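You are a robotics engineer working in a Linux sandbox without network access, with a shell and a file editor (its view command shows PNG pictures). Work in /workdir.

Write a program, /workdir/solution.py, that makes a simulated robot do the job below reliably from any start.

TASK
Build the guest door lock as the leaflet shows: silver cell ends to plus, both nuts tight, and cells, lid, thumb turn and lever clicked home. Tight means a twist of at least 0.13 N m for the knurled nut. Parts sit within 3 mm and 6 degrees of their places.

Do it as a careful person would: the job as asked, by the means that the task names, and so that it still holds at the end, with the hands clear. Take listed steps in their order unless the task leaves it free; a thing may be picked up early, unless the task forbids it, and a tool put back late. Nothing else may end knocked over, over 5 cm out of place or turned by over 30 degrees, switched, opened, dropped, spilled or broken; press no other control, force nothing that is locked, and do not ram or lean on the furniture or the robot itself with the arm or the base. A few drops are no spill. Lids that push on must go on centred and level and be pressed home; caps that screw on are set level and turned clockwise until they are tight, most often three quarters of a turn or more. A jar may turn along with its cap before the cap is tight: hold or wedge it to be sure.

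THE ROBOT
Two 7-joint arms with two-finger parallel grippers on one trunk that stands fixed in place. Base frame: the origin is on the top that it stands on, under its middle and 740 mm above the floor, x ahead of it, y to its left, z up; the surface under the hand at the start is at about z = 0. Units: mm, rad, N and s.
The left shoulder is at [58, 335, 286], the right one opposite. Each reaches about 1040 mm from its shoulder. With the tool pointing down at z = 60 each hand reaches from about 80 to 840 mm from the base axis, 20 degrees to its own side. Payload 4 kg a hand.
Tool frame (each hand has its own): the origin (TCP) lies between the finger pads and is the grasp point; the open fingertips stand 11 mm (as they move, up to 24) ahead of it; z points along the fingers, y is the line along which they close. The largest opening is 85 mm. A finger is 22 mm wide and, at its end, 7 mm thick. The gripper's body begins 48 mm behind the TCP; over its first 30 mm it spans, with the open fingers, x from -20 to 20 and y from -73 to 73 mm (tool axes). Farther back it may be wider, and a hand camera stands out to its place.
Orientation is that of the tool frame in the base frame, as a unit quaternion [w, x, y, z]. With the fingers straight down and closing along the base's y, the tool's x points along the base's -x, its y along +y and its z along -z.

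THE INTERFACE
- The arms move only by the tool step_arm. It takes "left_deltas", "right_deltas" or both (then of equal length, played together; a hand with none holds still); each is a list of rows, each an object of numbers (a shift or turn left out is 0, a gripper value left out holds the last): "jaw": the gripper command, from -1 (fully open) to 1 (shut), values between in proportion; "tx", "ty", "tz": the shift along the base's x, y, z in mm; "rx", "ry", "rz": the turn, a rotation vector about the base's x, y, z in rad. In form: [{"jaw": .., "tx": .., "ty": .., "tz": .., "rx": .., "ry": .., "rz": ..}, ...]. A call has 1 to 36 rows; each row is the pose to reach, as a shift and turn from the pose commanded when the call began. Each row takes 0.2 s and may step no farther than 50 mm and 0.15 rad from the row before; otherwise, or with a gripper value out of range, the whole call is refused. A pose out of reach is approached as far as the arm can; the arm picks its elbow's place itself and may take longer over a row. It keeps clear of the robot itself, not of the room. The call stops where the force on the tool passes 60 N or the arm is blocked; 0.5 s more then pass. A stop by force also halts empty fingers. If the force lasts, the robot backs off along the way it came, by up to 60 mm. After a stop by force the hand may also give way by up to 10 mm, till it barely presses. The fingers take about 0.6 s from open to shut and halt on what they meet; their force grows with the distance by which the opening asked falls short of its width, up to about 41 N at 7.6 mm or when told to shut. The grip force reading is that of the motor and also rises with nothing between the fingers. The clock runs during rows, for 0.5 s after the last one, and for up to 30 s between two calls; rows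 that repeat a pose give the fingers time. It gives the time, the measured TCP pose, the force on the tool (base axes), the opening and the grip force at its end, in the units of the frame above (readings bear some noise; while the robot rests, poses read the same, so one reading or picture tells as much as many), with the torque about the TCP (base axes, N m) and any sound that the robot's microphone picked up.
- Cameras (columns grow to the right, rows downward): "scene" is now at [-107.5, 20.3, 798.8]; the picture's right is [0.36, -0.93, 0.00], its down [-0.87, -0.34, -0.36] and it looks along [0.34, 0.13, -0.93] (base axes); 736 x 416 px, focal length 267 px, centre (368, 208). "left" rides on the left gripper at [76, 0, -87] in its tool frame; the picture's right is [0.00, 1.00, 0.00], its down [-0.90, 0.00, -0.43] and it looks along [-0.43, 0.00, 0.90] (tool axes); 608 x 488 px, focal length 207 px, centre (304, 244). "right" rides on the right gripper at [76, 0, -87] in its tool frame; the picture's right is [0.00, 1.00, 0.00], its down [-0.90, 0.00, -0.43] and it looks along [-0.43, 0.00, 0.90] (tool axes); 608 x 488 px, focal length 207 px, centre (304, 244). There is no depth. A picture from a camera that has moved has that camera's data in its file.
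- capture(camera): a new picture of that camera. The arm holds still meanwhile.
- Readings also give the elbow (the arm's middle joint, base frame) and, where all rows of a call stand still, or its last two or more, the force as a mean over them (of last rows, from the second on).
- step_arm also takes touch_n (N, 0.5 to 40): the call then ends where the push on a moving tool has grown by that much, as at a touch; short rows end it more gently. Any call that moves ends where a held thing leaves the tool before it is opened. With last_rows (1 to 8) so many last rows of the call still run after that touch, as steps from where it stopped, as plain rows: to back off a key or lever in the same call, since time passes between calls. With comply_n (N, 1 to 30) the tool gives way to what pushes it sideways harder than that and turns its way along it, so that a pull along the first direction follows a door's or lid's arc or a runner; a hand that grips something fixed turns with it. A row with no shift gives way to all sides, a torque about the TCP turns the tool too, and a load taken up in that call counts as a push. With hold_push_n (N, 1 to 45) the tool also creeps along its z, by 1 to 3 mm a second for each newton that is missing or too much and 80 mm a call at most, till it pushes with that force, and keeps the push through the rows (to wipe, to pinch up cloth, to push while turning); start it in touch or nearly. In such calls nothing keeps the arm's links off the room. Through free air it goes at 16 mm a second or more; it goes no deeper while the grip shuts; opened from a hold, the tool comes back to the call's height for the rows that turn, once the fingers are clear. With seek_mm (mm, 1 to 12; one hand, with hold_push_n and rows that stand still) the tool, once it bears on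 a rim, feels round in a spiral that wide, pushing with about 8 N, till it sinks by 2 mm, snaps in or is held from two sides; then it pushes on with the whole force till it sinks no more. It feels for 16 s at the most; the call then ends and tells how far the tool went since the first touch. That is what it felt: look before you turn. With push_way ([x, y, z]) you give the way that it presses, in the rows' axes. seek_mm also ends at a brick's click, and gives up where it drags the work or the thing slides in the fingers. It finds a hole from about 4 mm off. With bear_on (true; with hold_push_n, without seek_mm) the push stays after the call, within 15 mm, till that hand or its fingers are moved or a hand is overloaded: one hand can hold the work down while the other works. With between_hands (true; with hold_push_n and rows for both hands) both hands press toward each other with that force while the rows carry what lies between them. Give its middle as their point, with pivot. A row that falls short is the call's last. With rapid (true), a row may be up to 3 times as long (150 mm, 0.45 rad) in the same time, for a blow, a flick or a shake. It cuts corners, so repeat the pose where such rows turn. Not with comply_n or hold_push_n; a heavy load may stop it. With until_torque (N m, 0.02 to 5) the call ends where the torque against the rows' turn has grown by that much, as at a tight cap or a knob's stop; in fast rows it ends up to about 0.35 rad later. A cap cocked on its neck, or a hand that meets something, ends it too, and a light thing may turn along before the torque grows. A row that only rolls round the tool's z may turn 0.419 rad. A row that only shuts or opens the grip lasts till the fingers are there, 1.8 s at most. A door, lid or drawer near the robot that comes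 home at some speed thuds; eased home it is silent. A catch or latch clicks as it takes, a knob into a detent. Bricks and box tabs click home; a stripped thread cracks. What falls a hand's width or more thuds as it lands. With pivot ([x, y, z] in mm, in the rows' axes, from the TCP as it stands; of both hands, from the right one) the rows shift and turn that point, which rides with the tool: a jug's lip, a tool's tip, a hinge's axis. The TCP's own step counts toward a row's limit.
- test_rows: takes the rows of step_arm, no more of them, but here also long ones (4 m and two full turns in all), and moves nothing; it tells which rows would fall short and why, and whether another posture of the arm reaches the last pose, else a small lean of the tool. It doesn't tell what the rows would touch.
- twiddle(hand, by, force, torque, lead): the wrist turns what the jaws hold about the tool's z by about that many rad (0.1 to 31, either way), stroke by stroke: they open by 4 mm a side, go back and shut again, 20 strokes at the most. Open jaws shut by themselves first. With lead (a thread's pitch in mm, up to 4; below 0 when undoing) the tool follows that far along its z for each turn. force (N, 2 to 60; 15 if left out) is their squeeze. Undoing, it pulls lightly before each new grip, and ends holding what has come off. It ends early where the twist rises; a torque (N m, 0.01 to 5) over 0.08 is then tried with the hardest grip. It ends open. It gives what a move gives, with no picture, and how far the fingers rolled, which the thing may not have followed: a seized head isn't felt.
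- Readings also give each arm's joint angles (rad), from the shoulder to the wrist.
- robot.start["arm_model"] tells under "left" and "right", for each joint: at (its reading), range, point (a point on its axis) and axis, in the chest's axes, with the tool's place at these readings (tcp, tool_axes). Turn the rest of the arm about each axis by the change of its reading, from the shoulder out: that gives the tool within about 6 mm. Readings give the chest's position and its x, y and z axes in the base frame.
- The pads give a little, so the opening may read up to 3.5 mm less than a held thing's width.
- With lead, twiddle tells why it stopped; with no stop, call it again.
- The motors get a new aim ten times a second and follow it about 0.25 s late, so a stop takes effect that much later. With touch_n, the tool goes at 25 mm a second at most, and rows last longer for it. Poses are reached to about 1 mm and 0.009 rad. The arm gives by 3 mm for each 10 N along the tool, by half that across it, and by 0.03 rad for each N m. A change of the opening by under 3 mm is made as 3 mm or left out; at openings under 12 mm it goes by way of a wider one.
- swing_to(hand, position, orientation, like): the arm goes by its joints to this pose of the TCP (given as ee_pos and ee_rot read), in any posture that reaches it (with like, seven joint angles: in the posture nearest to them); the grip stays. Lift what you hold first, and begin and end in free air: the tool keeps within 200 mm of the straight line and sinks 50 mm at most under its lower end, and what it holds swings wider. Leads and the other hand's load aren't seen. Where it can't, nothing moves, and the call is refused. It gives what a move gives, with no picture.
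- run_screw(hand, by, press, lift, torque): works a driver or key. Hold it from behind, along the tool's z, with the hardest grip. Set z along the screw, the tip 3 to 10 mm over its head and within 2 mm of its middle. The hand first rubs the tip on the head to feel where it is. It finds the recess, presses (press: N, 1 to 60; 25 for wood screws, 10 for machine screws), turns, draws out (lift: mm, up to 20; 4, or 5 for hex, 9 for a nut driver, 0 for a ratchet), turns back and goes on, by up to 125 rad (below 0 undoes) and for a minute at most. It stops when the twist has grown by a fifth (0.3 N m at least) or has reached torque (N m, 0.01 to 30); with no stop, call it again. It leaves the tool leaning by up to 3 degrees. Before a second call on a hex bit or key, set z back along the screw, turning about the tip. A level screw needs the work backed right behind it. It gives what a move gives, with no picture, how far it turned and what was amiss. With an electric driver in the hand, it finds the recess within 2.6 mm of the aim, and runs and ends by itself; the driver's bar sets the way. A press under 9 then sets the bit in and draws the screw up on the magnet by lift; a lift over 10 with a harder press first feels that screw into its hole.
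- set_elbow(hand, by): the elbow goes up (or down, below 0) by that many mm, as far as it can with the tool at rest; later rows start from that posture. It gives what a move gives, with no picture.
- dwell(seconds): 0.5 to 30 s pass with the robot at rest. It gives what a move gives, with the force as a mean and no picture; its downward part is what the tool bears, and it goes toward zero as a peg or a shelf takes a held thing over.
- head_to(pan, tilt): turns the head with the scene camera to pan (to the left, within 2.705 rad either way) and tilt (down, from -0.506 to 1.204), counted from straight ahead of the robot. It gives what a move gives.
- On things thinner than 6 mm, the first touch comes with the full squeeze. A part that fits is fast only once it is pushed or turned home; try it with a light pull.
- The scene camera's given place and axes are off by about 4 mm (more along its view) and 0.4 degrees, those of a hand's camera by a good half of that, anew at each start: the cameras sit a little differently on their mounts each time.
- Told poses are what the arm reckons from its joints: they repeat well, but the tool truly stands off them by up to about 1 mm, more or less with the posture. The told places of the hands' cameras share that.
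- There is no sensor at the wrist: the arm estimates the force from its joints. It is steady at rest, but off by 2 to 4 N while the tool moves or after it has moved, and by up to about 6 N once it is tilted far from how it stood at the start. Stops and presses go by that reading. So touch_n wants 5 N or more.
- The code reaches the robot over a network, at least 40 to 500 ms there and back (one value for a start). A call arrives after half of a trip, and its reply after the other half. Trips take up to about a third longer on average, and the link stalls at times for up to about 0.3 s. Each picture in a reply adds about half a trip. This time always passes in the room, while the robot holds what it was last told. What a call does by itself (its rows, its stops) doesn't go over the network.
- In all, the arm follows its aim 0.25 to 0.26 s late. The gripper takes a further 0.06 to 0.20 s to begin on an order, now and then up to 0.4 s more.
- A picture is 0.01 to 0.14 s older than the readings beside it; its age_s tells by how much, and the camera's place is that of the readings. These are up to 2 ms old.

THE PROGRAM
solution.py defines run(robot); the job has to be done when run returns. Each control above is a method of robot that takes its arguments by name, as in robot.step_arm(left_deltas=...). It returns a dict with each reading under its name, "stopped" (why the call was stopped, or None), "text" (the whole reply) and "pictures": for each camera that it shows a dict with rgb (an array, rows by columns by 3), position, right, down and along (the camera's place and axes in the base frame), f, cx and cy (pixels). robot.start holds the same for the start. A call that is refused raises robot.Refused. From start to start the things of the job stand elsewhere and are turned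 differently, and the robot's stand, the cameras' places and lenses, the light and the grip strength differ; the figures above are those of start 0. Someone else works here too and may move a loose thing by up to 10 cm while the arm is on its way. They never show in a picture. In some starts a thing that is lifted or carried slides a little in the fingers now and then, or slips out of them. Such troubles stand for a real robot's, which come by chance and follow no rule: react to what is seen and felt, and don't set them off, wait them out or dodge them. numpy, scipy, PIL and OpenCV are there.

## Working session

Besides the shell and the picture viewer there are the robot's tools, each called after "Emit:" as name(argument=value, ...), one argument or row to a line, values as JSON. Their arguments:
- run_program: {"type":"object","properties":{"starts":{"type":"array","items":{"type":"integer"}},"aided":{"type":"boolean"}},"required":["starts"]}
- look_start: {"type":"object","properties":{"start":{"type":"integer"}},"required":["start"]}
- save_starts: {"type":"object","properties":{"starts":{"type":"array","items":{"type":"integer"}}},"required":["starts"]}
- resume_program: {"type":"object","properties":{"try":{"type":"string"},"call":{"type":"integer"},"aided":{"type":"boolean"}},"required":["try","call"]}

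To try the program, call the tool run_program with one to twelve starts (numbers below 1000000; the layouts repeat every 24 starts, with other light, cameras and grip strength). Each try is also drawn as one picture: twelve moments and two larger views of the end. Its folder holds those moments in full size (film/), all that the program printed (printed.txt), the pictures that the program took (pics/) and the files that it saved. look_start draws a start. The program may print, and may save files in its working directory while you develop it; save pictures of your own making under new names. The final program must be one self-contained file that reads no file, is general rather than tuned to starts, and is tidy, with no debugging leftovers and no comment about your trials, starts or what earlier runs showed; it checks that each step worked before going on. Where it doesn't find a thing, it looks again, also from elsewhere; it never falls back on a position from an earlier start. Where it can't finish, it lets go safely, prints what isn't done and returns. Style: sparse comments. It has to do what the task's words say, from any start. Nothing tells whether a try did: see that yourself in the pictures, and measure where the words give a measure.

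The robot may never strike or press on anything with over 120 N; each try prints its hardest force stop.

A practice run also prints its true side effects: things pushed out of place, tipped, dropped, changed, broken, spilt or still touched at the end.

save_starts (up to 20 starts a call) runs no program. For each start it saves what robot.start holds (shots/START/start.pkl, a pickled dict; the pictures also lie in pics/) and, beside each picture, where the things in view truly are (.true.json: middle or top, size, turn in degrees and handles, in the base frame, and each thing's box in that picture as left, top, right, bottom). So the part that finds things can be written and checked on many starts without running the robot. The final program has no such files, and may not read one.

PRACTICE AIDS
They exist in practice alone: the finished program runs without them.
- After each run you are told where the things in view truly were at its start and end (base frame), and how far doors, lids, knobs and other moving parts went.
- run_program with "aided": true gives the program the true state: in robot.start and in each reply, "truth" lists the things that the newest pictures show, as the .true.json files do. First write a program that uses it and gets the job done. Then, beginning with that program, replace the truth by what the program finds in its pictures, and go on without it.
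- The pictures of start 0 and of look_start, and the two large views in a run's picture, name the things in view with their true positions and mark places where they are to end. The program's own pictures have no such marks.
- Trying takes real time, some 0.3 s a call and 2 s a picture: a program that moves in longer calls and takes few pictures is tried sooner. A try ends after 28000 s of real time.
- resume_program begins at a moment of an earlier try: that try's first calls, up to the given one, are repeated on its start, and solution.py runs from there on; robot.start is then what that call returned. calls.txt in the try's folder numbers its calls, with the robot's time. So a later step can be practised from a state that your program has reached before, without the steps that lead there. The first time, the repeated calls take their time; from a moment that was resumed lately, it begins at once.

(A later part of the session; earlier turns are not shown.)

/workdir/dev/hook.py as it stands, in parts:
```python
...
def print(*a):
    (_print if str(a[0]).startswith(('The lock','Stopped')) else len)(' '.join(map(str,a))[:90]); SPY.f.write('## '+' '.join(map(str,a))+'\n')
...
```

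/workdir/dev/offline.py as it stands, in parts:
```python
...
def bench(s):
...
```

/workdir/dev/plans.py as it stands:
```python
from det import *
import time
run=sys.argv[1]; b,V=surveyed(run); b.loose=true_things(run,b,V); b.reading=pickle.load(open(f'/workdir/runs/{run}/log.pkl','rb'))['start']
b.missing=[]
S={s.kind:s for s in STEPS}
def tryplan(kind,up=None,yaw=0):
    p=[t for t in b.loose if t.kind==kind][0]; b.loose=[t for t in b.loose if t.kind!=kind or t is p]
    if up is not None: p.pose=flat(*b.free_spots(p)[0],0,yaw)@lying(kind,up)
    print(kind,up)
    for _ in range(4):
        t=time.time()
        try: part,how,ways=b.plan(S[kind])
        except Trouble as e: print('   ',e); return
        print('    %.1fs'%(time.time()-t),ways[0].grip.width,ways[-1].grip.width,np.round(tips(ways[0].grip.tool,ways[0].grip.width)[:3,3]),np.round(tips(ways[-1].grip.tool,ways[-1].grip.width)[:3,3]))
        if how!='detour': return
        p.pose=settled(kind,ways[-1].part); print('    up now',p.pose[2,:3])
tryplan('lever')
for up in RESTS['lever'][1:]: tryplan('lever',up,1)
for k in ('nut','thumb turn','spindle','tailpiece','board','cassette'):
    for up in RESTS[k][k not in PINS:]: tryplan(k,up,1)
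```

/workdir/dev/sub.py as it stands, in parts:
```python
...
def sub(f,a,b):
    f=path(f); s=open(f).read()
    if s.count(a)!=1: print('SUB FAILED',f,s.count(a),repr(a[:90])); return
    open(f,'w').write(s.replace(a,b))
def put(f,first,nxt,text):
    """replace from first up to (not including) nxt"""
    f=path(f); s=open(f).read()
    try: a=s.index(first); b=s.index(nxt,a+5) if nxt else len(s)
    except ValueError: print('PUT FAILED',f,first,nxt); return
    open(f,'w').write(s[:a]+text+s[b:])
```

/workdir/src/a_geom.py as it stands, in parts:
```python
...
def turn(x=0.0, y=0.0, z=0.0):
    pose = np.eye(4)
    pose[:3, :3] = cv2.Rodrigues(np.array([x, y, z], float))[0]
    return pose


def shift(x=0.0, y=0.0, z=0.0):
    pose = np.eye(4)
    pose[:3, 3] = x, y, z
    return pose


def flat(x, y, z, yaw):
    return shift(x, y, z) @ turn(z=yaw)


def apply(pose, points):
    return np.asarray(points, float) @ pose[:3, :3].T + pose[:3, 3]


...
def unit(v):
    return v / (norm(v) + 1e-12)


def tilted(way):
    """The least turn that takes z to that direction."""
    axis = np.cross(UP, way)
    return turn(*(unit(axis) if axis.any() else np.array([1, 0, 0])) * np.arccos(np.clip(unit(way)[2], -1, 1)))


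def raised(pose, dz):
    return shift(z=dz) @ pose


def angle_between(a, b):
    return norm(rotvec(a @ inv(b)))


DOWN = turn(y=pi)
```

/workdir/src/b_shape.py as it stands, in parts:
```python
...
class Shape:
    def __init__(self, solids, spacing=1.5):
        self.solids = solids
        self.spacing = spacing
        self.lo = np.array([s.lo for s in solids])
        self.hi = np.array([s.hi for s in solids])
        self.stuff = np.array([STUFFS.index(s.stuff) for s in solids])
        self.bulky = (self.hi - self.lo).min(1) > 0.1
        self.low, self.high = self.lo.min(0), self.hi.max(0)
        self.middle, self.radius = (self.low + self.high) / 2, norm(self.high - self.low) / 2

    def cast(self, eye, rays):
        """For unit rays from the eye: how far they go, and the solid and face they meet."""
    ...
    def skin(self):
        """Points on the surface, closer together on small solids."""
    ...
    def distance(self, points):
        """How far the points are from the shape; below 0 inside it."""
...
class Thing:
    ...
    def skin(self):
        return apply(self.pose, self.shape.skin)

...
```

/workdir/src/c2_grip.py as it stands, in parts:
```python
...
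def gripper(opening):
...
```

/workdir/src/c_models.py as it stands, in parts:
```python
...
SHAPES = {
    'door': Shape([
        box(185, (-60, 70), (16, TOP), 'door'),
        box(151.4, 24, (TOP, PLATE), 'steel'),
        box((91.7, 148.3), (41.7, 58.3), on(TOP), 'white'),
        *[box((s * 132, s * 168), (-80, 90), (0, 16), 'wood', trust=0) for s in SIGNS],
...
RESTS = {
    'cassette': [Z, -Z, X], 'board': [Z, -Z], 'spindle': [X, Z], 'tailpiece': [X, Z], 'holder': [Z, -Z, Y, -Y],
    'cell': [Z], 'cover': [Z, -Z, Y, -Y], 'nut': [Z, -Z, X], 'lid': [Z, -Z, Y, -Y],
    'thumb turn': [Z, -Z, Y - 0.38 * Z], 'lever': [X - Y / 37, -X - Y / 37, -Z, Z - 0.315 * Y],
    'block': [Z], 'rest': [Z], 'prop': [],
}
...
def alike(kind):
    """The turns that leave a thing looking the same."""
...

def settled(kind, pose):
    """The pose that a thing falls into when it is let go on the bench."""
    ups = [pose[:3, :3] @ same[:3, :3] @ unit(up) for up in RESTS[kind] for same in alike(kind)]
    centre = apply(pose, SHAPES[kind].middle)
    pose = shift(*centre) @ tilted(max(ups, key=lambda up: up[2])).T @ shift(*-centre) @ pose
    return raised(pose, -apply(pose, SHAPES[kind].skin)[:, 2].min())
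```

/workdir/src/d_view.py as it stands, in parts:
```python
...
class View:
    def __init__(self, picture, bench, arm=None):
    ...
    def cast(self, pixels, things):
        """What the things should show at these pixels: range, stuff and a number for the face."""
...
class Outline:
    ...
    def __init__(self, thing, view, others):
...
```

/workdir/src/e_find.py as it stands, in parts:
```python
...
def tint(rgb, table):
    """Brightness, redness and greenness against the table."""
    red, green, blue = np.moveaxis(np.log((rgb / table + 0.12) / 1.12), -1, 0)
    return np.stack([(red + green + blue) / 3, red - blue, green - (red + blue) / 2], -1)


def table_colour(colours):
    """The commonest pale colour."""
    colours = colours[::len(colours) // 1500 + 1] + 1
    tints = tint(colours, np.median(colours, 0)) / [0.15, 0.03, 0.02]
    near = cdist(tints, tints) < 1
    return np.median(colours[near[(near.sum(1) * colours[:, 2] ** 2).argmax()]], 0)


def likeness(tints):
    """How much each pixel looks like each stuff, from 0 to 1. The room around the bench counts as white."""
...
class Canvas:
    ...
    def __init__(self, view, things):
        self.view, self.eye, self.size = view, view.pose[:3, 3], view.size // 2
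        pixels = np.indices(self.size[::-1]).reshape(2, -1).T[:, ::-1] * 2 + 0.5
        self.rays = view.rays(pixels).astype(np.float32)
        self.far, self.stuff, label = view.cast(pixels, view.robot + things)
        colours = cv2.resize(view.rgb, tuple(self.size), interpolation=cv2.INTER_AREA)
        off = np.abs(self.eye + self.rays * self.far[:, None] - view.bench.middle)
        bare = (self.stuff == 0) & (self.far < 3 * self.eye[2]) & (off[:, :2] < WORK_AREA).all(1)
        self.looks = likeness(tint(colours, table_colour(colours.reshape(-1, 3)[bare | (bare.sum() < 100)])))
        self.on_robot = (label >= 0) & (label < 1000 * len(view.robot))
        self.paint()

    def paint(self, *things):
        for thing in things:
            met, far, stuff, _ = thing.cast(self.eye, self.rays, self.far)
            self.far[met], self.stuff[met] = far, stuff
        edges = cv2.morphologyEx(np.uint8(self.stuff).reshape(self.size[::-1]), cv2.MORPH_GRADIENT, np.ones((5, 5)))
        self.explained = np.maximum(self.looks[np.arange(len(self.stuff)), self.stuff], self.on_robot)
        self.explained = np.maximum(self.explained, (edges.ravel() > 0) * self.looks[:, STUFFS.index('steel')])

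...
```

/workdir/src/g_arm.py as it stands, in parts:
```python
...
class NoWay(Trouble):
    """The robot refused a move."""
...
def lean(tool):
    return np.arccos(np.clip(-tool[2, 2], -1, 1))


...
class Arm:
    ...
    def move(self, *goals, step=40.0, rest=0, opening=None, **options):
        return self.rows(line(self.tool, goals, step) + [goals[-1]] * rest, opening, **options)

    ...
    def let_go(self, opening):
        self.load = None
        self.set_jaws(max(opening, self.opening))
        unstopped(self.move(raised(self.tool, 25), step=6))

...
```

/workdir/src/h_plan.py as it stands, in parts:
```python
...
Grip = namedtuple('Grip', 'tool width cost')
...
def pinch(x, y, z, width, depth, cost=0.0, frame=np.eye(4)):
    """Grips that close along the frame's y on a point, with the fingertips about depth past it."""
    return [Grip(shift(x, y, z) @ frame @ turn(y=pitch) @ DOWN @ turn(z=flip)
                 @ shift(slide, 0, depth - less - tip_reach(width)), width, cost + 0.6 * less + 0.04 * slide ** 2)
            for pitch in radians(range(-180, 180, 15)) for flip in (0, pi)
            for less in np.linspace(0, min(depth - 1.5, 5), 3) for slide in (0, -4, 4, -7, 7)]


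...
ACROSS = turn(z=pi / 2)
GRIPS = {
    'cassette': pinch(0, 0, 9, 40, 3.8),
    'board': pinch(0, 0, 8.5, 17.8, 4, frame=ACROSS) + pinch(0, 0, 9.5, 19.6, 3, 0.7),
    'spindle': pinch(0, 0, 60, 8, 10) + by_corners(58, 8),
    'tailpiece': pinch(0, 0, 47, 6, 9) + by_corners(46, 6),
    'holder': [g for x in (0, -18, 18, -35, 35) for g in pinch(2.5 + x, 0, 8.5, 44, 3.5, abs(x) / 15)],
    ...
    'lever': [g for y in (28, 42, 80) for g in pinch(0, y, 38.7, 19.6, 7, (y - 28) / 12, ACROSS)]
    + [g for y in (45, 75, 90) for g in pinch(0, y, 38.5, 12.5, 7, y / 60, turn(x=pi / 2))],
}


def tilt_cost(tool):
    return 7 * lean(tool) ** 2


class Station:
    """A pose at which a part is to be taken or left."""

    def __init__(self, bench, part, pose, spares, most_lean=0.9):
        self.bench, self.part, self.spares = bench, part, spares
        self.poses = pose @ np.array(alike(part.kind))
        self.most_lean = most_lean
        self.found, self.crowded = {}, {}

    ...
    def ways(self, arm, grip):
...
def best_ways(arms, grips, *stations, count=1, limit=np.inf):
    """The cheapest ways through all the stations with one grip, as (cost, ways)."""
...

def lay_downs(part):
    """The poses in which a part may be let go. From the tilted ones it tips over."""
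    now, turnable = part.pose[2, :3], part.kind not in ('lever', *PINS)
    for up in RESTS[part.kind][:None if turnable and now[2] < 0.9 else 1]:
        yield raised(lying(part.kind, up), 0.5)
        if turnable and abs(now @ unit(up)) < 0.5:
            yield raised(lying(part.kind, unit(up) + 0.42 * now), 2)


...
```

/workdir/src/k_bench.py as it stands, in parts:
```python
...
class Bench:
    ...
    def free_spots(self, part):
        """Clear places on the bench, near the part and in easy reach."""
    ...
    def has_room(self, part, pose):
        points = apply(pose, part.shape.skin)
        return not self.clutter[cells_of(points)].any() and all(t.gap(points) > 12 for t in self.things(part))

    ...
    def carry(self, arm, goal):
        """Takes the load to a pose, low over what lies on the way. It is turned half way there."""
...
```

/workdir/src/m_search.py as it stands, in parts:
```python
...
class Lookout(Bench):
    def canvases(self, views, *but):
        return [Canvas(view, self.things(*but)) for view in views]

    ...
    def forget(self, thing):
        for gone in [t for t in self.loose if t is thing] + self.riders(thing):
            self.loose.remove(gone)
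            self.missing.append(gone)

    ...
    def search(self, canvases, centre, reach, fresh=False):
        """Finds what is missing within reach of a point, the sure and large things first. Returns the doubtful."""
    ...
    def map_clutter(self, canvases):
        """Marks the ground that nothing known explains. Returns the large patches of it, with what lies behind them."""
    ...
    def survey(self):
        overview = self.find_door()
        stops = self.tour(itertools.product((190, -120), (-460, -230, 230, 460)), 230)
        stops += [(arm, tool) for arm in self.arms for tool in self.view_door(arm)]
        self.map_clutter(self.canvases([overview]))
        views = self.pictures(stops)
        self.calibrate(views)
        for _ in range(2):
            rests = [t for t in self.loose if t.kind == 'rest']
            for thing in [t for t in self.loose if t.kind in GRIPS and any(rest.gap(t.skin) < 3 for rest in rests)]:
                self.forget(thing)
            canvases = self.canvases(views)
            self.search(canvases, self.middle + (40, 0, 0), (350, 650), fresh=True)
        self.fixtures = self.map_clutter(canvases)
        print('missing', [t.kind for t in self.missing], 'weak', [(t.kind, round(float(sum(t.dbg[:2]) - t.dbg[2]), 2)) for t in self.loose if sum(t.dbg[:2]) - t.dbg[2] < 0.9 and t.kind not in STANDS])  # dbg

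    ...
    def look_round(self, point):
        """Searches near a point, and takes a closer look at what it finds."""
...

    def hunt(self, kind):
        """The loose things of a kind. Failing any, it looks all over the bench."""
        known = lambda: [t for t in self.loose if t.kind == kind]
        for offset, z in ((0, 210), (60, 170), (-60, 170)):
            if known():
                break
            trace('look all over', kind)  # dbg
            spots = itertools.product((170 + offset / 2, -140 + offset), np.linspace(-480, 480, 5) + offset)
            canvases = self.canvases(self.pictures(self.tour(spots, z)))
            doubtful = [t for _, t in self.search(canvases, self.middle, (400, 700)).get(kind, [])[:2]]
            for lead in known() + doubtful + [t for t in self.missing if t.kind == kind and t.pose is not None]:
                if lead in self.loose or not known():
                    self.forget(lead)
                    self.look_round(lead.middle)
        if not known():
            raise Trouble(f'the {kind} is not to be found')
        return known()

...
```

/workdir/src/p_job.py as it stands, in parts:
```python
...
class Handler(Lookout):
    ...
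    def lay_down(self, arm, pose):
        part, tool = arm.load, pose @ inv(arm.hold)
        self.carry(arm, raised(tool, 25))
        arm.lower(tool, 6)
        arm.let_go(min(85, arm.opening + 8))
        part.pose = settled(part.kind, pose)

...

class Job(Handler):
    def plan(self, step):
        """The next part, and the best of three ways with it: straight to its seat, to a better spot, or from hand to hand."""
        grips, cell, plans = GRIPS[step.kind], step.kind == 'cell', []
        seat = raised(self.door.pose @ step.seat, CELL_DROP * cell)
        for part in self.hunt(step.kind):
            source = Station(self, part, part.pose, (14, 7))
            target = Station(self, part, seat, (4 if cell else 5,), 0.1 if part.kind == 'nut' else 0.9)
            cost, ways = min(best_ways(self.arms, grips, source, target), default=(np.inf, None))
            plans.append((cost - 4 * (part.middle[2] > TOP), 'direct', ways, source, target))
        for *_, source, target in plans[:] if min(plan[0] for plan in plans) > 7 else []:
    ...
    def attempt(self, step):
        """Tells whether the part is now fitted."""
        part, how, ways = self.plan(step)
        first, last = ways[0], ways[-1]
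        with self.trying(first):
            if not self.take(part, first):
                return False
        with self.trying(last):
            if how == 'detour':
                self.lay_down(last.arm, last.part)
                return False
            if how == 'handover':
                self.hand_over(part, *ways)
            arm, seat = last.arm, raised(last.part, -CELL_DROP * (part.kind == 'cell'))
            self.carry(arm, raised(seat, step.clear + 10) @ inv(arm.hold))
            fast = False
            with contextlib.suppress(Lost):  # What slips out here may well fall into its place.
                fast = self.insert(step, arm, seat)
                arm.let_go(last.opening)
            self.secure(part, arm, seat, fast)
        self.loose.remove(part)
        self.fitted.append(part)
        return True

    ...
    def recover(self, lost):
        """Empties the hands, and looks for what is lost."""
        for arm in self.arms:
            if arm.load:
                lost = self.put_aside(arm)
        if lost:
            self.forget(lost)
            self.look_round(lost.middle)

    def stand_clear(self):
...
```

```bash
cd /workdir; grep -n "plan holder direct" -A28 runs/021_start172/trace.txt | cut -c1-260; grep -n "plan lever handover" -A22 runs/021_start175/trace.txt | cut -c1-260
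```

```text
144:## plan holder direct right 3.2 lean 0.00 0.00 58 [248.54 307.69  26.79] [245.07 -92.74  91.41] TRUE[-0.   0.4  0.6] yaw178.0 tilt0 z[0.0, 14.0]
145-124 t267.9 step_ l  p[244.7, 128.0, 210.2] F[-1.5, -2.3, -1.5] w84.8 g0.0 ey320.1 
146-125 t272.3 swing l  p[526.5, 236.0, 649.6] F[1.5, -1.2, -1.7] w84.8 g0.0 ey328.2 
147-126 t281.9 swing r  p[248.8, 307.5, 210.0] F[2.2, 0.3, 1.1] w85.2 g0.0 ey3.9 
148-127 t284.3 step_ r  p[248.0, 307.9, 91.2] F[0.8, 0.1, 0.7] w85.2 g0.1 ey19.0 
149-128 capture right #29
150-##   confirm holder 1.44 [0.92 0.52 0.  ] [ 0.23 -0.25 -0.11 -0.01] [1.52] TRUE[0.2 0.1 0.7] yaw178.0 tilt0 z[0.0, 14.0]
151-129 t290.0 step_ r  p[248.0, 307.8, 91.2] F[0.9, 0.3, 1.5] w58.0 g0.1 ey19.0 
152-130 t293.6 step_ r {'touch_n': 9} p[249.2, 310.4, 31.9] F[-0.1, 0.7, 8.8] w59.2 g2.3 ey29.9 
153-131 t294.9 step_ r {'touch_n': 9} p[249.1, 311.3, 31.0] F[1.7, 3.9, 11.5] w60.8 g3.8 ey31.1 
154-##   at [ 0.65 -3.36 -4.32  0.01  0.    0.  ]
155-## holder: the fingers met something
156-## look near [250.81 307.86   6.27]
157-132 t296.9 step_ r  p[248.0, 305.7, 200.8] F[-1.3, 1.6, 1.1] w58.0 g0.1 ey6.0 
158-133 t298.7 step_ r  p[210.6, 308.0, 210.0] F[-1.0, -1.0, 1.4] w58.4 g0.0 ey1.1 
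159-134 t300.4 step_ r  p[211.0, 307.5, 170.0] F[0.4, -0.5, 0.5] w85.2 g0.1 ey4.9 
160-135 capture right #30
161-136 t302.1 step_ r  p[210.9, 308.1, 209.3] F[0.8, 1.0, 0.3] w85.2 g0.0 ey0.9 
162-137 t312.6 swing r  p[290.7, 308.2, 210.1] F[-0.5, 1.1, 1.0] w85.2 g0.1 ey10.0 
163-138 t314.8 step_ r  p[290.8, 307.4, 170.0] F[0.5, 1.4, 0.6] w85.2 g0.0 ey9.9 
164-139 capture right #31
165-##   found holder [299.63 341.15   5.95] up [ 0.  0. -1.] [0.92 0.61 0.  ] TRUE[ 0.4 -0.1  1.1] yaw-179.0 tilt0 z[0.0, 14.0]
166-140 t322.7 step_ r  p[291.3, 307.5, 208.3] F[1.1, 1.0, 1.8] w85.2 g0.1 ey11.0 
167-141 t329.1 swing r  p[298.9, 301.2, 209.8] F[0.5, -0.4, 0.6] w85.2 g0.1 ey6.0 
168-142 t331.2 step_ r  p[300.4, 301.3, 82.6] F[0.0, 1.1, 2.2] w85.2 g0.1 ey15.2 
169-143 capture right #32
170-144 t334.0 step_ r  p[300.2, 300.8, 209.6] F[1.9, 0.8, 0.5] w85.2 g0.1 ey3.0 
171-145 t337.7 swing r  p[526.0, -236.4, 649.3] F[0.2, 1.4, 2.1] w85.2 g0.0 ey-328.1 
172-146 t342.3 swing l  p[299.6, 381.4, 210.2] F[-1.2, -2.2, 0.1] w84.8 g0.0 ey335.0 
246:## plan lever handover left 6.7 lean 0.03 0.26 26.5 [337.58 122.72  28.04] [269.18   1.   142.28] TRUE[-0.5 -2.5 -0.5] yaw-91.0 tilt90 z[-4.0, 26.0]
247-204 t503.7 step_ r  p[338.8, 171.7, 209.5] F[0.9, -0.3, 1.1] w21.2 g0.0 ey-42.9 
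248-205 t507.1 swing r  p[525.9, -236.0, 649.6] F[0.4, -0.4, 2.3] w21.2 g0.0 ey-327.0 
249-206 t510.8 swing l  p[337.4, 122.8, 210.3] F[0.1, -0.6, 0.8] w85.2 g0.0 ey280.0 
250-207 t513.5 step_ l  p[337.1, 122.8, 90.5] F[0.1, -0.5, 0.8] w85.2 g0.1 ey228.0 
251-208 capture left #40
252-##   confirm lever 1.52 [0.92 0.61 0.01] [-0.03  1.83 -1.25  0.  ] [1.52] TRUE[ 0.9 -0.7 -0.4] yaw-91.0 tilt90 z[-4.0, 26.0]
253-209 t516.9 step_ l  p[336.5, 120.4, 91.3] F[0.5, 0.0, 1.8] w26.4 g0.1 ey225.8 
254-210 t520.2 step_ l {'touch_n': 9} p[336.2, 121.0, 27.9] F[-0.6, 0.3, 1.4] w26.4 g0.0 ey186.9 
255-##   at [-0.18 -0.17  0.07 -0.   -0.    0.  ]
256-211 t522.0 step_ l  p[335.8, 121.0, 28.8] F[-0.5, 0.3, 1.2] w12.8 g42.6 ey187.0 
257-212 t525.5 step_ l  p[331.3, 97.2, 133.4] F[0.3, -0.4, -1.7] w12.8 g43.3 ey290.0 
258-213 t535.4 swing l  p[331.0, 96.5, 134.2] F[-0.9, -0.6, 0.4] w0.0 g31.2 ey208.0 stopped (left hand): the held thing left the tool
259-## lever: it slipped out
260-## look near [338.85  59.26 108.68]
261-214 t536.6 step_ l  p[330.8, 96.3, 211.0] F[0.4, -0.3, 0.2] w0.0 g31.9 ey237.9 
262-215 t541.4 swing l  p[299.1, 59.0, 210.2] F[0.3, 0.4, 1.3] w0.0 g31.2 ey258.9 
263-216 t543.4 step_ l  p[298.4, 59.3, 169.4] F[0.8, 0.3, 1.0] w84.8 g0.0 ey242.0 
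264-217 capture left #41
265-218 t545.0 step_ l  p[298.2, 59.8, 210.6] F[0.5, -0.5, 0.3] w84.8 g0.1 ey262.0 
266-219 t555.4 swing l  p[379.4, 59.0, 209.9] F[0.0, -1.3, 1.3] w84.8 g0.0 ey237.9 
267-220 t556.7 step_ l  p[378.2, 59.7, 169.9] F[0.8, -0.8, 1.1] w84.8 g0.1 ey224.0 
268-221 capture left #42
```

```bash
cd /workdir/dev; export OMP_NUM_THREADS=1 OPENBLAS_NUM_THREADS=1; cat sub.py; ./p <<'EOF'
from scipy.spatial import ConvexHull
rng=np.random.default_rng(0)
for kind in GRIPS:
    sh=SHAPES[kind]
    P=rng.uniform(sh.low,sh.high,(40000,3)); c=P[sh.distance(P)<0].mean(0)
    pts=sh.skin-c; pts=pts[ConvexHull(pts).vertices]
    U=rng.normal(size=(3000,3)); U/=norm(U,axis=1)[:,None]
    for k in range(300):
        low=pts[(U@pts.T).argmin(1)]; pull=low-(low*U).sum(1)[:,None]*U
        U=U+(0.03 if k<200 else 0.005)*pull/(norm(pull,axis=1)[:,None]+1e-9); U/=norm(U,axis=1)[:,None]
    out=[]; S=np.array([s[:3,:3] for s in alike(kind)])
    while len(U):
        u=U[0]; same=(U@(S@u).T).max(1)>0.985; out.append((same.sum()/30,u,-(pts@u).min())); U=U[~same]
    print(kind,'com',c,'skin mean',sh.skin.mean(0),len(pts))
    for p,u,h in sorted(out,key=lambda o:-o[0])[:8]: print('   %.0f%%'%p,u,'h %.1f'%h)
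EOF
```

```text
import glob
def path(f): return f if f.startswith('/') else glob.glob(f'/workdir/src/{f}_*.py')[0]
def sub(f,a,b):
    f=path(f); s=open(f).read()
    if s.count(a)!=1: print('SUB FAILED',f,s.count(a),repr(a[:90])); return
    open(f,'w').write(s.replace(a,b))
def put(f,first,nxt,text):
    """replace from first up to (not including) nxt"""
    f=path(f); s=open(f).read()
    try: a=s.index(first); b=s.index(nxt,a+5) if nxt else len(s)
    except ValueError: print('PUT FAILED',f,first,nxt); return
    open(f,'w').write(s[:a]+text+s[b:])
cassette com [ 0.15 -0.08  6.35] skin mean [0.   0.   9.07] 28
   39% [-0.  0. -1.] h 7.7
   35% [ 0. -0.  1.] h 6.5
   26% [-0.  1.  0.] h 20.0
   0% [0.31 0.   0.95] h 12.3
   0% [0.   0.62 0.79] h 17.4
board com [0.01 0.53 4.39] skin mean [-0.87  1.85  3.64] 14
   59% [ 0.  0. -1.] h 8.3
   40% [ 0. -0.  1.] h 4.5
   0% [-0.    0.68 -0.73] h 13.1
   0% [ 0.   -0.28 -0.96] h 10.5
   0% [-0.46 -0.   -0.89] h 11.4
   0% [ 0.    0.41 -0.91] h 11.7
   0% [ 0.26 -0.   -0.96] h 10.3
   0% [ 0.   -0.43  0.9 ] h 12.7
spindle com [-0.02 -0.01 35.16] skin mean [ 0.  0. 35.] 8
   66% [-1.  0. -0.] h 4.1
   15% [-0.98  0.21  0.  ] h 4.9
   14% [ 0.52 -0.86 -0.  ] h 5.7
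   3% [-0.69 -0.72  0.  ] h 5.7
   1% [-0.  0.  1.] h 35.2
tailpiece com [-0.    0.01 28.12] skin mean [ 0.  0. 28.] 8
   71% [ 0.  1. -0.] h 3.1
   11% [ 0.76 -0.65 -0.  ] h 4.3
   9% [ 0.98 -0.19  0.  ] h 3.5
   8% [ 0.93 -0.37  0.  ] h 3.9
   1% [-0. -0. -1.] h 27.9
holder com [1.61 0.17 4.06] skin mean [ 0.54 -0.    6.43] 12
   39% [ 0. -0.  1.] h 4.1
   36% [ 0.  0. -1.] h 9.7
   9% [ 0. -1.  0.] h 22.1
   9% [ 0.  1. -0.] h 22.2
   1% [-1. -0. -0.] h 57.0
   1% [ 0.95  0.3  -0.  ] h 59.2
   0% [-0.   -0.34  0.94] h 11.4
   0% [ 0.   -0.74  0.68] h 19.0
cell com [ 0.09 -0.03  7.01] skin mean [2.06 0.   7.  ] 40
   6% [-0.   -0.93  0.36] h 7.0
   6% [-0.   -0.36 -0.93] h 7.0
   6% [ 0. -1.  0.] h 6.9
   6% [0.   0.93 0.36] h 7.0
   6% [0. 0. 1.] h 7.0
   6% [0.   0.36 0.93] h 7.0
   5% [-0.   -0.1  -0.99] h 7.0
   5% [-0.    0.99 -0.12] h 7.0
cover com [-0.07 -0.03 12.91] skin mean [-0.  0. 13.] 8
   33% [-0. -0. -1.] h 13.5
   32% [-0. -0.  1.] h 13.1
   13% [-0.  1. -0.] h 28.4
   12% [ 0. -1.  0.] h 28.1
   2% [ 1.  0. -0.] h 91.4
   1% [-1. -0. -0.] h 91.6
   1% [-0.   -0.41  0.91] h 23.7
   1% [ 0.    0.81 -0.59] h 30.4
nut com [0.05 0.01 6.45] skin mean [ 0.   -0.    8.35] 60
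   34% [-0.36  0.93  0.  ] h 8.8
   21% [-0.62  0.79 -0.  ] h 8.8
   20% [0. 0. 1.] h 6.5
   16% [ 0.  0. -1.] h 6.9
   10% [ 0.82  0.   -0.58] h 10.1
lid com [ 0.19  0.02 12.96] skin mean [ 0. -0. 13.] 8
   34% [0. 0. 1.] h 13.2
   32% [-0.  0. -1.] h 13.1
   13% [-0. -1.  0.] h 28.0
   12% [0. 1. 0.] h 28.1
   3% [-1. -0.  0.] h 62.5
   3% [ 1. -0.  0.] h 62.9
   0% [-0.   -0.85  0.52] h 30.7
   0% [ 0.   -0.55 -0.83] h 26.4
thumb turn com [ 0.06 -0.   10.66] skin mean [ 0.    0.   13.41] 36
   56% [-0.    0.94 -0.35] h 9.3
   25% [ 0. -0.  1.] h 10.7
   11% [-0.  0. -1.] h 11.3
   8% [ 1. -0.  0.] h 17.1
   0% [-0.   -0.2  -0.98] h 12.1
   0% [-0.   -0.71 -0.7 ] h 11.5
   0% [-0.   -0.54 -0.84] h 12.2
   0% [-0.    0.85 -0.52] h 10.6
lever com [ 0.04 30.51 30.01] skin mean [ 0.   49.78 35.03] 42
   32% [ 1.   -0.02  0.  ] h 12.0
   31% [-1.   -0.03 -0.  ] h 12.1
   18% [-0.  0. -1.] h 14.8
   11% [-0.04 -0.3   0.95] h 23.6
   1% [-0.22 -0.29  0.93] h 24.0
   1% [ 0.  1. -0.] h 43.1
   1% [ 0.49 -0.03 -0.87] h 18.2
   1% [-0.33 -0.02 -0.94] h 17.5
```

```bash
cd /workdir/dev; cp -r ../src ../old/src5; cat > e1.py <<'EOF'
from sub import *
sub('a','''    return v / (norm(v) + 1e-12)''','''    return v / (norm(v, axis=-1, keepdims=True) + 1e-12)''')
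sub('b','''        self.middle, self.radius = (self.low + self.high) / 2, norm(self.high - self.low) / 2
''','''        self.middle, self.radius = (self.low + self.high) / 2, norm(self.high - self.low) / 2
        self.balance = np.average((self.lo + self.hi) / 2, 0, (self.hi - self.lo).prod(1))
''')
sub('c',"'thumb turn': [Z, -Z, Y - 0.38 * Z],","'thumb turn': [Z, -Z, Y - 0.38 * Z, X],")
put('c','def settled','\n\n\nXXXX' and None,'''def tipped(kind, ups):
    """Which of its directions a thing has up once it has tipped over, for each that it has up when let go."""
    points = SHAPES[kind].skin - SHAPES[kind].balance
    for _ in range(70):
        low = points[(ups @ points.T).argmin(-1)]
        ups = unit(ups + 0.03 * unit(low - (low * ups).sum(-1, keepdims=True) * ups))
    rests = np.array([same[:3, :3] @ unit(up) for up in RESTS[kind] for same in alike(kind)])
    return rests[(ups @ rests.T).argmax(-1)]


def settled(kind, pose, up):
    """The pose on the bench that a thing falls into, to end with that direction of its own up."""
    centre = apply(pose, SHAPES[kind].middle)
    pose = shift(*centre) @ tilted(pose[:3, :3] @ up).T @ shift(*-centre) @ pose
    return raised(pose, -apply(pose, SHAPES[kind].skin)[:, 2].min())
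''')
# memory
sub('e','''        self.far, self.stuff, label = view.cast(pixels, view.robot + things)
''','''        far, stuff, label = view.cast(pixels, view.robot + things)
        self.far, self.stuff = np.float32(far), np.uint8(stuff)
''')
sub('e','''        self.looks = likeness(tint(colours, table_colour(colours.reshape(-1, 3)[bare | (bare.sum() < 100)])))
''','''        table = table_colour(colours.reshape(-1, 3)[bare | (bare.sum() < 100)])
        self.looks = np.float16(likeness(tint(colours, table)))
''')
sub('e',"np.uint8(self.stuff).reshape","self.stuff.reshape")
sub('e',"np.maximum(self.looks[np.arange(len(self.stuff)), self.stuff], self.on_robot)","np.maximum(self.looks[np.arange(len(self.stuff)), self.stuff], np.float32(self.on_robot))")
sub('m','''            canvases = self.canvases(views)
            self.search(canvases, self.middle + (40, 0, 0), (350, 650), fresh=True)
        self.fixtures = self.map_clutter(canvases)
''','''            self.search(self.canvases(views), self.middle + (40, 0, 0), (350, 650), fresh=True)
        self.fixtures = self.map_clutter(self.canvases(views))
''')
sub('h','''    + [g for y in (45, 75, 90) for g in pinch(0, y, 38.5, 12.5, 7, y / 60, turn(x=pi / 2))],
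''','''    + [g for y in (45, 75, 90) for g in pinch(0, y, 38.5, 12.5, 7, y / 60, turn(x=pi / 2))]
    + pinch(0, 0, 13, 25.6, 8, 3),
''')
sub('h',"pinch(0, 0, 9.5, 19.6, 3, 0.7),","pinch(0, 0, 9.5, 19.6, 3, 0.7)\n    + pinch(0, 0, 0.7, 44, 6, 6, ACROSS) + pinch(0, 0, 0.7, 42, 6, 6),")
put('h','def lay_downs',None,'''def releases(part, grip):
    """Poses over the origin in which to let go of a part, as (cost, that pose, the one that it falls into)."""
    hand = apply(grip.tool, gripper(min(85.0, round(grip.width) + 8.0)).skin)
    poses = np.array([[turn(y=pitch + off) @ DOWN @ inv(grip.tool) for off in (0, -0.2, 0.2)]
                      for pitch in radians(range(-75, 76, 15))])
    for held, ups in zip(poses[:, 0], tipped(part.kind, poses[..., 2, :3])):
        if (ups @ ups[0]).min() > 0.8:
            points = apply(held, part.shape.skin)
            drop = max(0.5, 2.5 + points[:, 2].min() - apply(held, hand)[:, 2].min())
            held = shift(*-points.mean(0)[:2], drop - points[:, 2].min()) @ held
            rest = settled(part.kind, held, ups[0])
            yield 0.3 * drop + 3 * angle_between(held, rest) + 10 * lean(rest @ DOWN), held, rest


def lay_downs(bench, part, takes):
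    """Ways to leave a part on a free spot after one of these (cost, arm, grip), as (cost, way, how it then lies)."""
    groups, found = {}, []
    for before, arm, grip in takes:
        for cost, held, rest in releases(part, grip):
            groups.setdefault((arm, round(rest[2, 2])), []).append((before + cost, arm, grip, held, rest))
    spots = bench.free_spots(part)
    for group in groups.values():
        for cost, arm, grip, held, rest in sorted(group, key=lambda g: g[0] + tilt_cost(g[3] @ g[2].tool))[:4]:
            for (x, y), yaw in itertools.product(spots, np.arange(8) * pi / 4):
                place = flat(x, y, 0, yaw)
                if bench.has_room(part, place @ rest):
                    station = Station(bench, part, place @ held, (8,), 1.35, alike=False)
                    found += [(cost + way.cost, way, place @ rest) for way in station.ways(arm, grip)]
    return sorted(found, key=lambda entry: entry[0])


def plan_detour(bench, grips, source, target):
    """Ways to lay a part down elsewhere, or another way up, so that it is easier to fit from there."""
    part, arms, takes = source.part, bench.arms, {}
    for cost, (way,) in best_ways(arms, grips, source, count=1500):
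        takes.setdefault((way.arm, *way.grip.tool[:3, :3].round(1).flat), (cost, way))
    firsts = {(way.arm, id(way.grip)): way for _, way in takes.values()}
    best = np.inf, None
    for cost, way, rest in lay_downs(bench, part, [(cost, way.arm, way.grip) for cost, way in takes.values()])[:60]:
        if cost < best[0]:
            onward = best_ways(arms, grips, Station(bench, part, rest, (14,)), target, limit=12)
            # Short of a straight way on, a place that both arms reach is best.
            farthest = max(norm(rest[:2, 3] - arm.shoulder[:2]) for arm in arms)
            cost += onward[0][0] if onward else 7 + farthest / 100 + 4 * (abs(rest[2, 2] - part.pose[2, 2]) < 0.2)
            best = min(best, (cost, (firsts[way.arm, id(way.grip)], rest, way)), key=lambda pair: pair[0])
    return best
''')
sub('h','''    def __init__(self, bench, part, pose, spares, most_lean=0.9):
        self.bench, self.part, self.spares = bench, part, spares
        self.poses = pose @ np.array(alike(part.kind))
''','''    def __init__(self, bench, part, pose, spares, most_lean=0.9, either_way=True):
        self.bench, self.part, self.spares = bench, part, spares
        self.poses = pose @ np.array(alike(part.kind) if either_way else [np.eye(4)])
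''')
sub('h','alike=False','either_way=False')
put('p','    def lay_down','\n\nclass Job','''    def lay_down(self, way, rest):
        """Lets go of the load on the bench. Tells whether it surely lies as planned."""
        arm, part, tool = way.arm, way.arm.load, way.part @ inv(way.arm.hold)
        self.carry(arm, raised(tool, 25))
        arm.move(tool, step=3, touch_n=7)
        arm.let_go(way.opening)
        part.pose = rest
        return angle_between(way.part, rest) < 0.15

    def put_aside(self, arm):
        """Sets the load down on a free spot."""
        part = arm.load
        arm.move(raised(arm.tool, 60), step=5, touch_n=20)
        places = lay_downs(self, part, [(0, arm, Grip(inv(arm.hold), arm.opening + 1, 0))])
        if not places:
            raise NoWay('there is no place to put it down')
        self.lay_down(*min(places, key=lambda place: place[0] + norm(place[1].joints - arm.joints))[1:])
        return part
''')
sub('p','''                self.lay_down(last.arm, last.part)
                return False
''','''                if not self.lay_down(last, ways[1]):
                    self.look_for(part)
                return False
''')
sub('p','''            self.forget(lost)
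            self.look_round(lost.middle)
''','''            self.look_for(lost)
''')
sub('m','''    def hunt(self, kind):''','''    def look_for(self, thing):
        self.forget(thing)
        self.look_round(thing.middle)

    def hunt(self, kind):''')
sub('m','''                    self.forget(lead)
                    self.look_round(lead.middle)
''','''                    self.look_for(lead)
''')
sub('/workdir/dev/plans.py',"p.pose=settled(kind,ways[-1].part); print('    up now',p.pose[2,:3])","p.pose=ways[1]; print('    up now',p.pose[2,:3],'drop %.1f'%apply(ways[-1].part,p.shape.skin)[:,2].min(),'tips %.2f'%angle_between(ways[-1].part,ways[1]))")
sub('/workdir/dev/plans.py',"'board','cassette')","'board','cassette','holder','cover','lid')")
EOF
python3 e1.py; export OMP_NUM_THREADS=1 OPENBLAS_NUM_THREADS=1; python3 mem.py; python3 plans.py 017_start50 2>&1 | cut -c1-170
```

```text
import (108, 109)
log (157, 157)
views (192, 192)
door (218, 279) 1.491858720779419
clutter (222, 279) 1.5689973831176758
door [295.14  49.84   0.31] -90.01812574641728 0.7979764025895407 [-1.1  -0.44  2.94  3.13  1.7  -0.08] [ 0.98  1.52  2.61  4.71 -1.2   0.69]
cal (202, 279) 16.570140838623047
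canv (273, 279) 21.04745316505432
search (288, 304) 38.08884906768799
canv (326, 326) 42.71563124656677
search (326, 326) 42.721076250076294
{'eye': (dtype('float64'), 0), 'size': (dtype('int64'), 0), 'rays': (dtype('float32'), 890), 'far': (dtype('float32'), 296), 'stuff': (dtype('uint8'), 74), 'looks': (dtype('float16'), 1631), 'on_robot': (dtype('bool'), 74), 'explained': (dtype('float32'), 296)}
lever None
plan lever handover right 7.9 lean 0.30 0.26 26.5 [ 143.32 -562.27   28.15] [ 318.37 -248.57  142.19] 
    8.2s 12.5 19.6 [-4. 74. 38.] [ 0. 30. 32.]
lever [-1.   -0.03 -0.  ]
plan lever handover right 6.6 lean 0.03 0.26 26.5 [ 102.17 -588.31   28.04] [ 318.37 -248.57  142.19] 
    14.8s 12.5 19.6 [ 7. 90. 38.] [ 0. 30. 32.]
lever [-0. -0. -1.]
plan lever detour right 37.5 lean 0.52 0.52 39.6 [  80.16 -601.66   45.63] [271.88   3.53  41.1 ] 
    8.9s 25.6 25.6 [ 4.  0. 20.] [ 4.  0. 20.]
    up now [-1.   -0.03  0.  ] drop 0.5 tips 0.52
plan lever handover right 5.9 lean 0.03 0.26 26.5 [184.96 -37.32  28.04] [ 318.37 -248.57  142.19] 
    15.4s 12.5 19.6 [ 7. 90. 38.] [ 0. 30. 32.]
lever [ 0.   -0.32  1.  ]
plan lever direct left 1.1 lean 0.04 0.26 33.6 [351.27 233.66  49.84] [ 318.37 -248.57  142.19] 
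    0.1s 19.6 19.6 [ 0. 30. 32.] [ 0. 30. 32.]
nut [-0. -0. -1.]
plan nut detour right 36.6 lean 0.52 0.52 31.6 [ 592.88 -574.45   28.26] [192.5  -11.34  28.83] 
    8.3s 17.6 17.6 [4. 0. 6.] [4. 0. 6.]
    up now [-1.  0.  0.] drop 1.1 tips 0.52
plan nut detour left 9.7 lean 0.52 0.52 31.6 [192.5  -32.94  28.09] [202.52 -17.48  28.83] 
    16.2s 17.6 17.6 [ 2. -0.  1.] [ 2. -0.  1.]
    up now [ 0. -0.  1.] drop 3.0 tips 0.52
plan nut direct right 0.5 lean 0.00 0.00 31.6 [193.1  -26.9   27.05] [ 295.05 -365.6   113.62] 
    0.3s 17.6 17.6 [0. 0. 2.] [0. 0. 2.]
nut [1. 0. 0.]
plan nut detour left 9.7 lean 0.52 0.52 31.6 [188.77 -33.32  28.09] [202.52 -17.48  28.83] 
    16.1s 17.6 17.6 [ 2. -0.  1.] [ 2. -0.  1.]
    up now [ 0. -0.  1.] drop 3.0 tips 0.52
plan nut direct right 0.5 lean 0.00 0.00 31.6 [193.1  -26.9   27.05] [ 295.05 -365.6   113.62] 
    0.3s 17.6 17.6 [0. 0. 2.] [0. 0. 2.]
thumb turn [-0. -0. -1.]
plan thumb turn detour right 40.2 lean 0.26 0.52 48 [ 428.24 -744.76   26.91] [285.88 -15.88  27.57] 
    5.3s 34 34 [ 0.  1. 18.] [ 0.  1. 18.]
    up now [-0.   -0.93 -0.36] drop 1.5 tips 0.42
plan thumb turn detour right 16.8 lean 0.89 0.52 48 [299.65 -29.65  24.49] [302.7  -32.7   29.91] 
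    15.0s 34 34 [0. 2. 5.] [0. 2. 5.]
    up now [0. 0. 1.] drop 0.5 tips 0.52
plan thumb turn direct left 0.8 lean 0.00 0.00 26.2 [293.35 -23.35  32.64] [ 294.96 -292.6   119.2 ] 
    0.2s 12.2 12.2 [0. 0. 8.] [0. 0. 8.]
thumb turn [ 0.    1.   -0.38]
plan thumb turn detour right 16.1 lean 0.89 0.52 48 [302.44 -28.88  24.49] [302.7  -32.7   29.91] 
    14.6s 34 34 [0. 2. 5.] [0. 2. 5.]
    up now [0. 0. 1.] drop 0.5 tips 0.52
plan thumb turn direct left 0.8 lean 0.00 0.00 26.2 [293.35 -23.35  32.64] [ 294.96 -292.6   119.2 ] 
    0.2s 12.2 12.2 [0. 0. 8.] [0. 0. 8.]
thumb turn [1. 0. 0.]
plan thumb turn detour left 8.9 lean 0.00 0.52 26.2 [288.72 -28.39  35.64] [382.5   27.84  37.36] 
    15.0s 12.2 12.2 [-6.  0. 18.] [-6.  0. 18.]
    up now [0. 0. 1.] drop 0.5 tips 1.05
plan thumb turn direct left 0.8 lean 0.00 0.00 26.2 [382.5   24.58  32.64] [ 294.96 -292.6   119.2 ] 
    0.2s 12.2 12.2 [0. 0. 8.] [0. 0. 8.]
spindle [1. 0. 0.]
plan spindle direct right 10.4 lean 0.79 0.79 22 [ 609.84 -205.01   26.54] [ 294.88 -226.06  112.26] 
    16.0s 8 8 [ 5.  0. 50.] [ 5.  0. 50.]
spindle [0. 0. 1.]
plan spindle direct right 0.3 lean 0.00 0.00 22 [ 627.5 -177.5   74.7] [ 294.91 -248.6   119.27] 
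    0.1s 8 8 [ 0.  0. 50.] [ 0.  0. 50.]
tailpiece [1. 0. 0.]
plan tailpiece direct right 10.4 lean 0.79 0.79 20 [ 577.57 -295.75   26.49] [ 294.93 -269.11  100.2 ] 
    16.3s 6 6 [ 6.  0. 38.] [ 6.  0. 38.]
tailpiece [0. 0. 1.]
plan tailpiece direct right 1.2 lean 0.26 0.26 20 [ 595.9  -274.68   62.09] [ 299.   -292.59  106.66] 
    0.5s 6 6 [ 2.  0. 38.] [ 2.  0. 38.]
board [-0. -0. -1.]
plan board handover left 15.3 lean 0.52 0.00 58 [ 463.6  -394.99   27.94] [ 295.   -329.6   100.34] 
    9.5s 44 19.6 [0. 6. 4.] [0. 0. 7.]
cassette [-0. -0. -1.]
plan cassette detour right 40.8 lean 0.79 0.79 54 [186.    77.04  25.  ] [157.57 -12.5   30.6 ] 
    26.4s 40 40 [ 6. -0.  5.] [ 6. -0.  5.]
    up now [-1.  0.  0.] drop 0.5 tips 0.00
plan cassette detour right 11.2 lean 0.00 0.79 54 [137.57 -12.5   38.98] [295.97 -17.5   34.43] 
    50.1s 40 40 [4. 0. 9.] [4. 0. 9.]
    up now [-0.  0.  1.] drop 0.5 tips 0.79
plan cassette direct left 1.8 lean 0.00 0.00 54 [283.95 -17.5   27.98] [ 294.91 -248.6    92.55] 
    1.3s 40 40 [0. 0. 5.] [0. 0. 5.]
cassette [1. 0. 0.]
plan cassette detour right 9.3 lean 0.26 0.52 54 [173.78  76.7   38.33] [289.25 -24.25  37.44] 
    47.0s 40 40 [4. 0. 8.] [4. 0. 8.]
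    up now [-0.  0.  1.] drop 0.5 tips 0.79
plan cassette direct left 1.8 lean 0.00 0.00 54 [283.52 -18.52  27.98] [ 294.91 -248.6    92.55] 
    1.4s 40 40 [0. 0. 5.] [0. 0. 5.]
holder [-0. -0. -1.]
plan holder handover right 13.1 lean 0.00 0.52 58 [173.58 169.75  23.81] [ 295.1  -403.81   93.64] 
    17.5s 44 44 [20.  0. 12.] [-25.   0.  10.]
holder [0. 1. 0.]
    there is no way to take it
holder [-0. -1. -0.]
    there is no way to take it
cover [-0. -0. -1.]
plan cover handover right 7.0 lean 0.00 0.00 70 [ 343.17 -663.1    21.86] [ 294.92 -261.9    86.43] 
    15.5s 56 56 [29.  0. 24.] [-25.   0.   6.]
cover [0. 1. 0.]
    there is no way to take it
cover [-0. -1. -0.]
    there is no way to take it
lid [-0. -0. -1.]
plan lid detour right 29.5 lean 0.79 1.31 70 [ 198.98 -875.2    23.63] [ 186.93 -877.5    75.35] 
    3.7s 56 56 [-11.   0.  16.] [-11.   0.  16.]
    up now [ 0. -0.  1.] drop 17.5 tips 1.05
plan lid direct right 0.8 lean 0.00 0.00 70 [ 197.5  -877.5    25.86] [ 295.14 -442.     86.43] 
    0.1s 56 56 [0. 0. 6.] [0. 0. 6.]
lid [0. 1. 0.]
    there is no way to take it
lid [-0. -1. -0.]
    there is no way to take it
```

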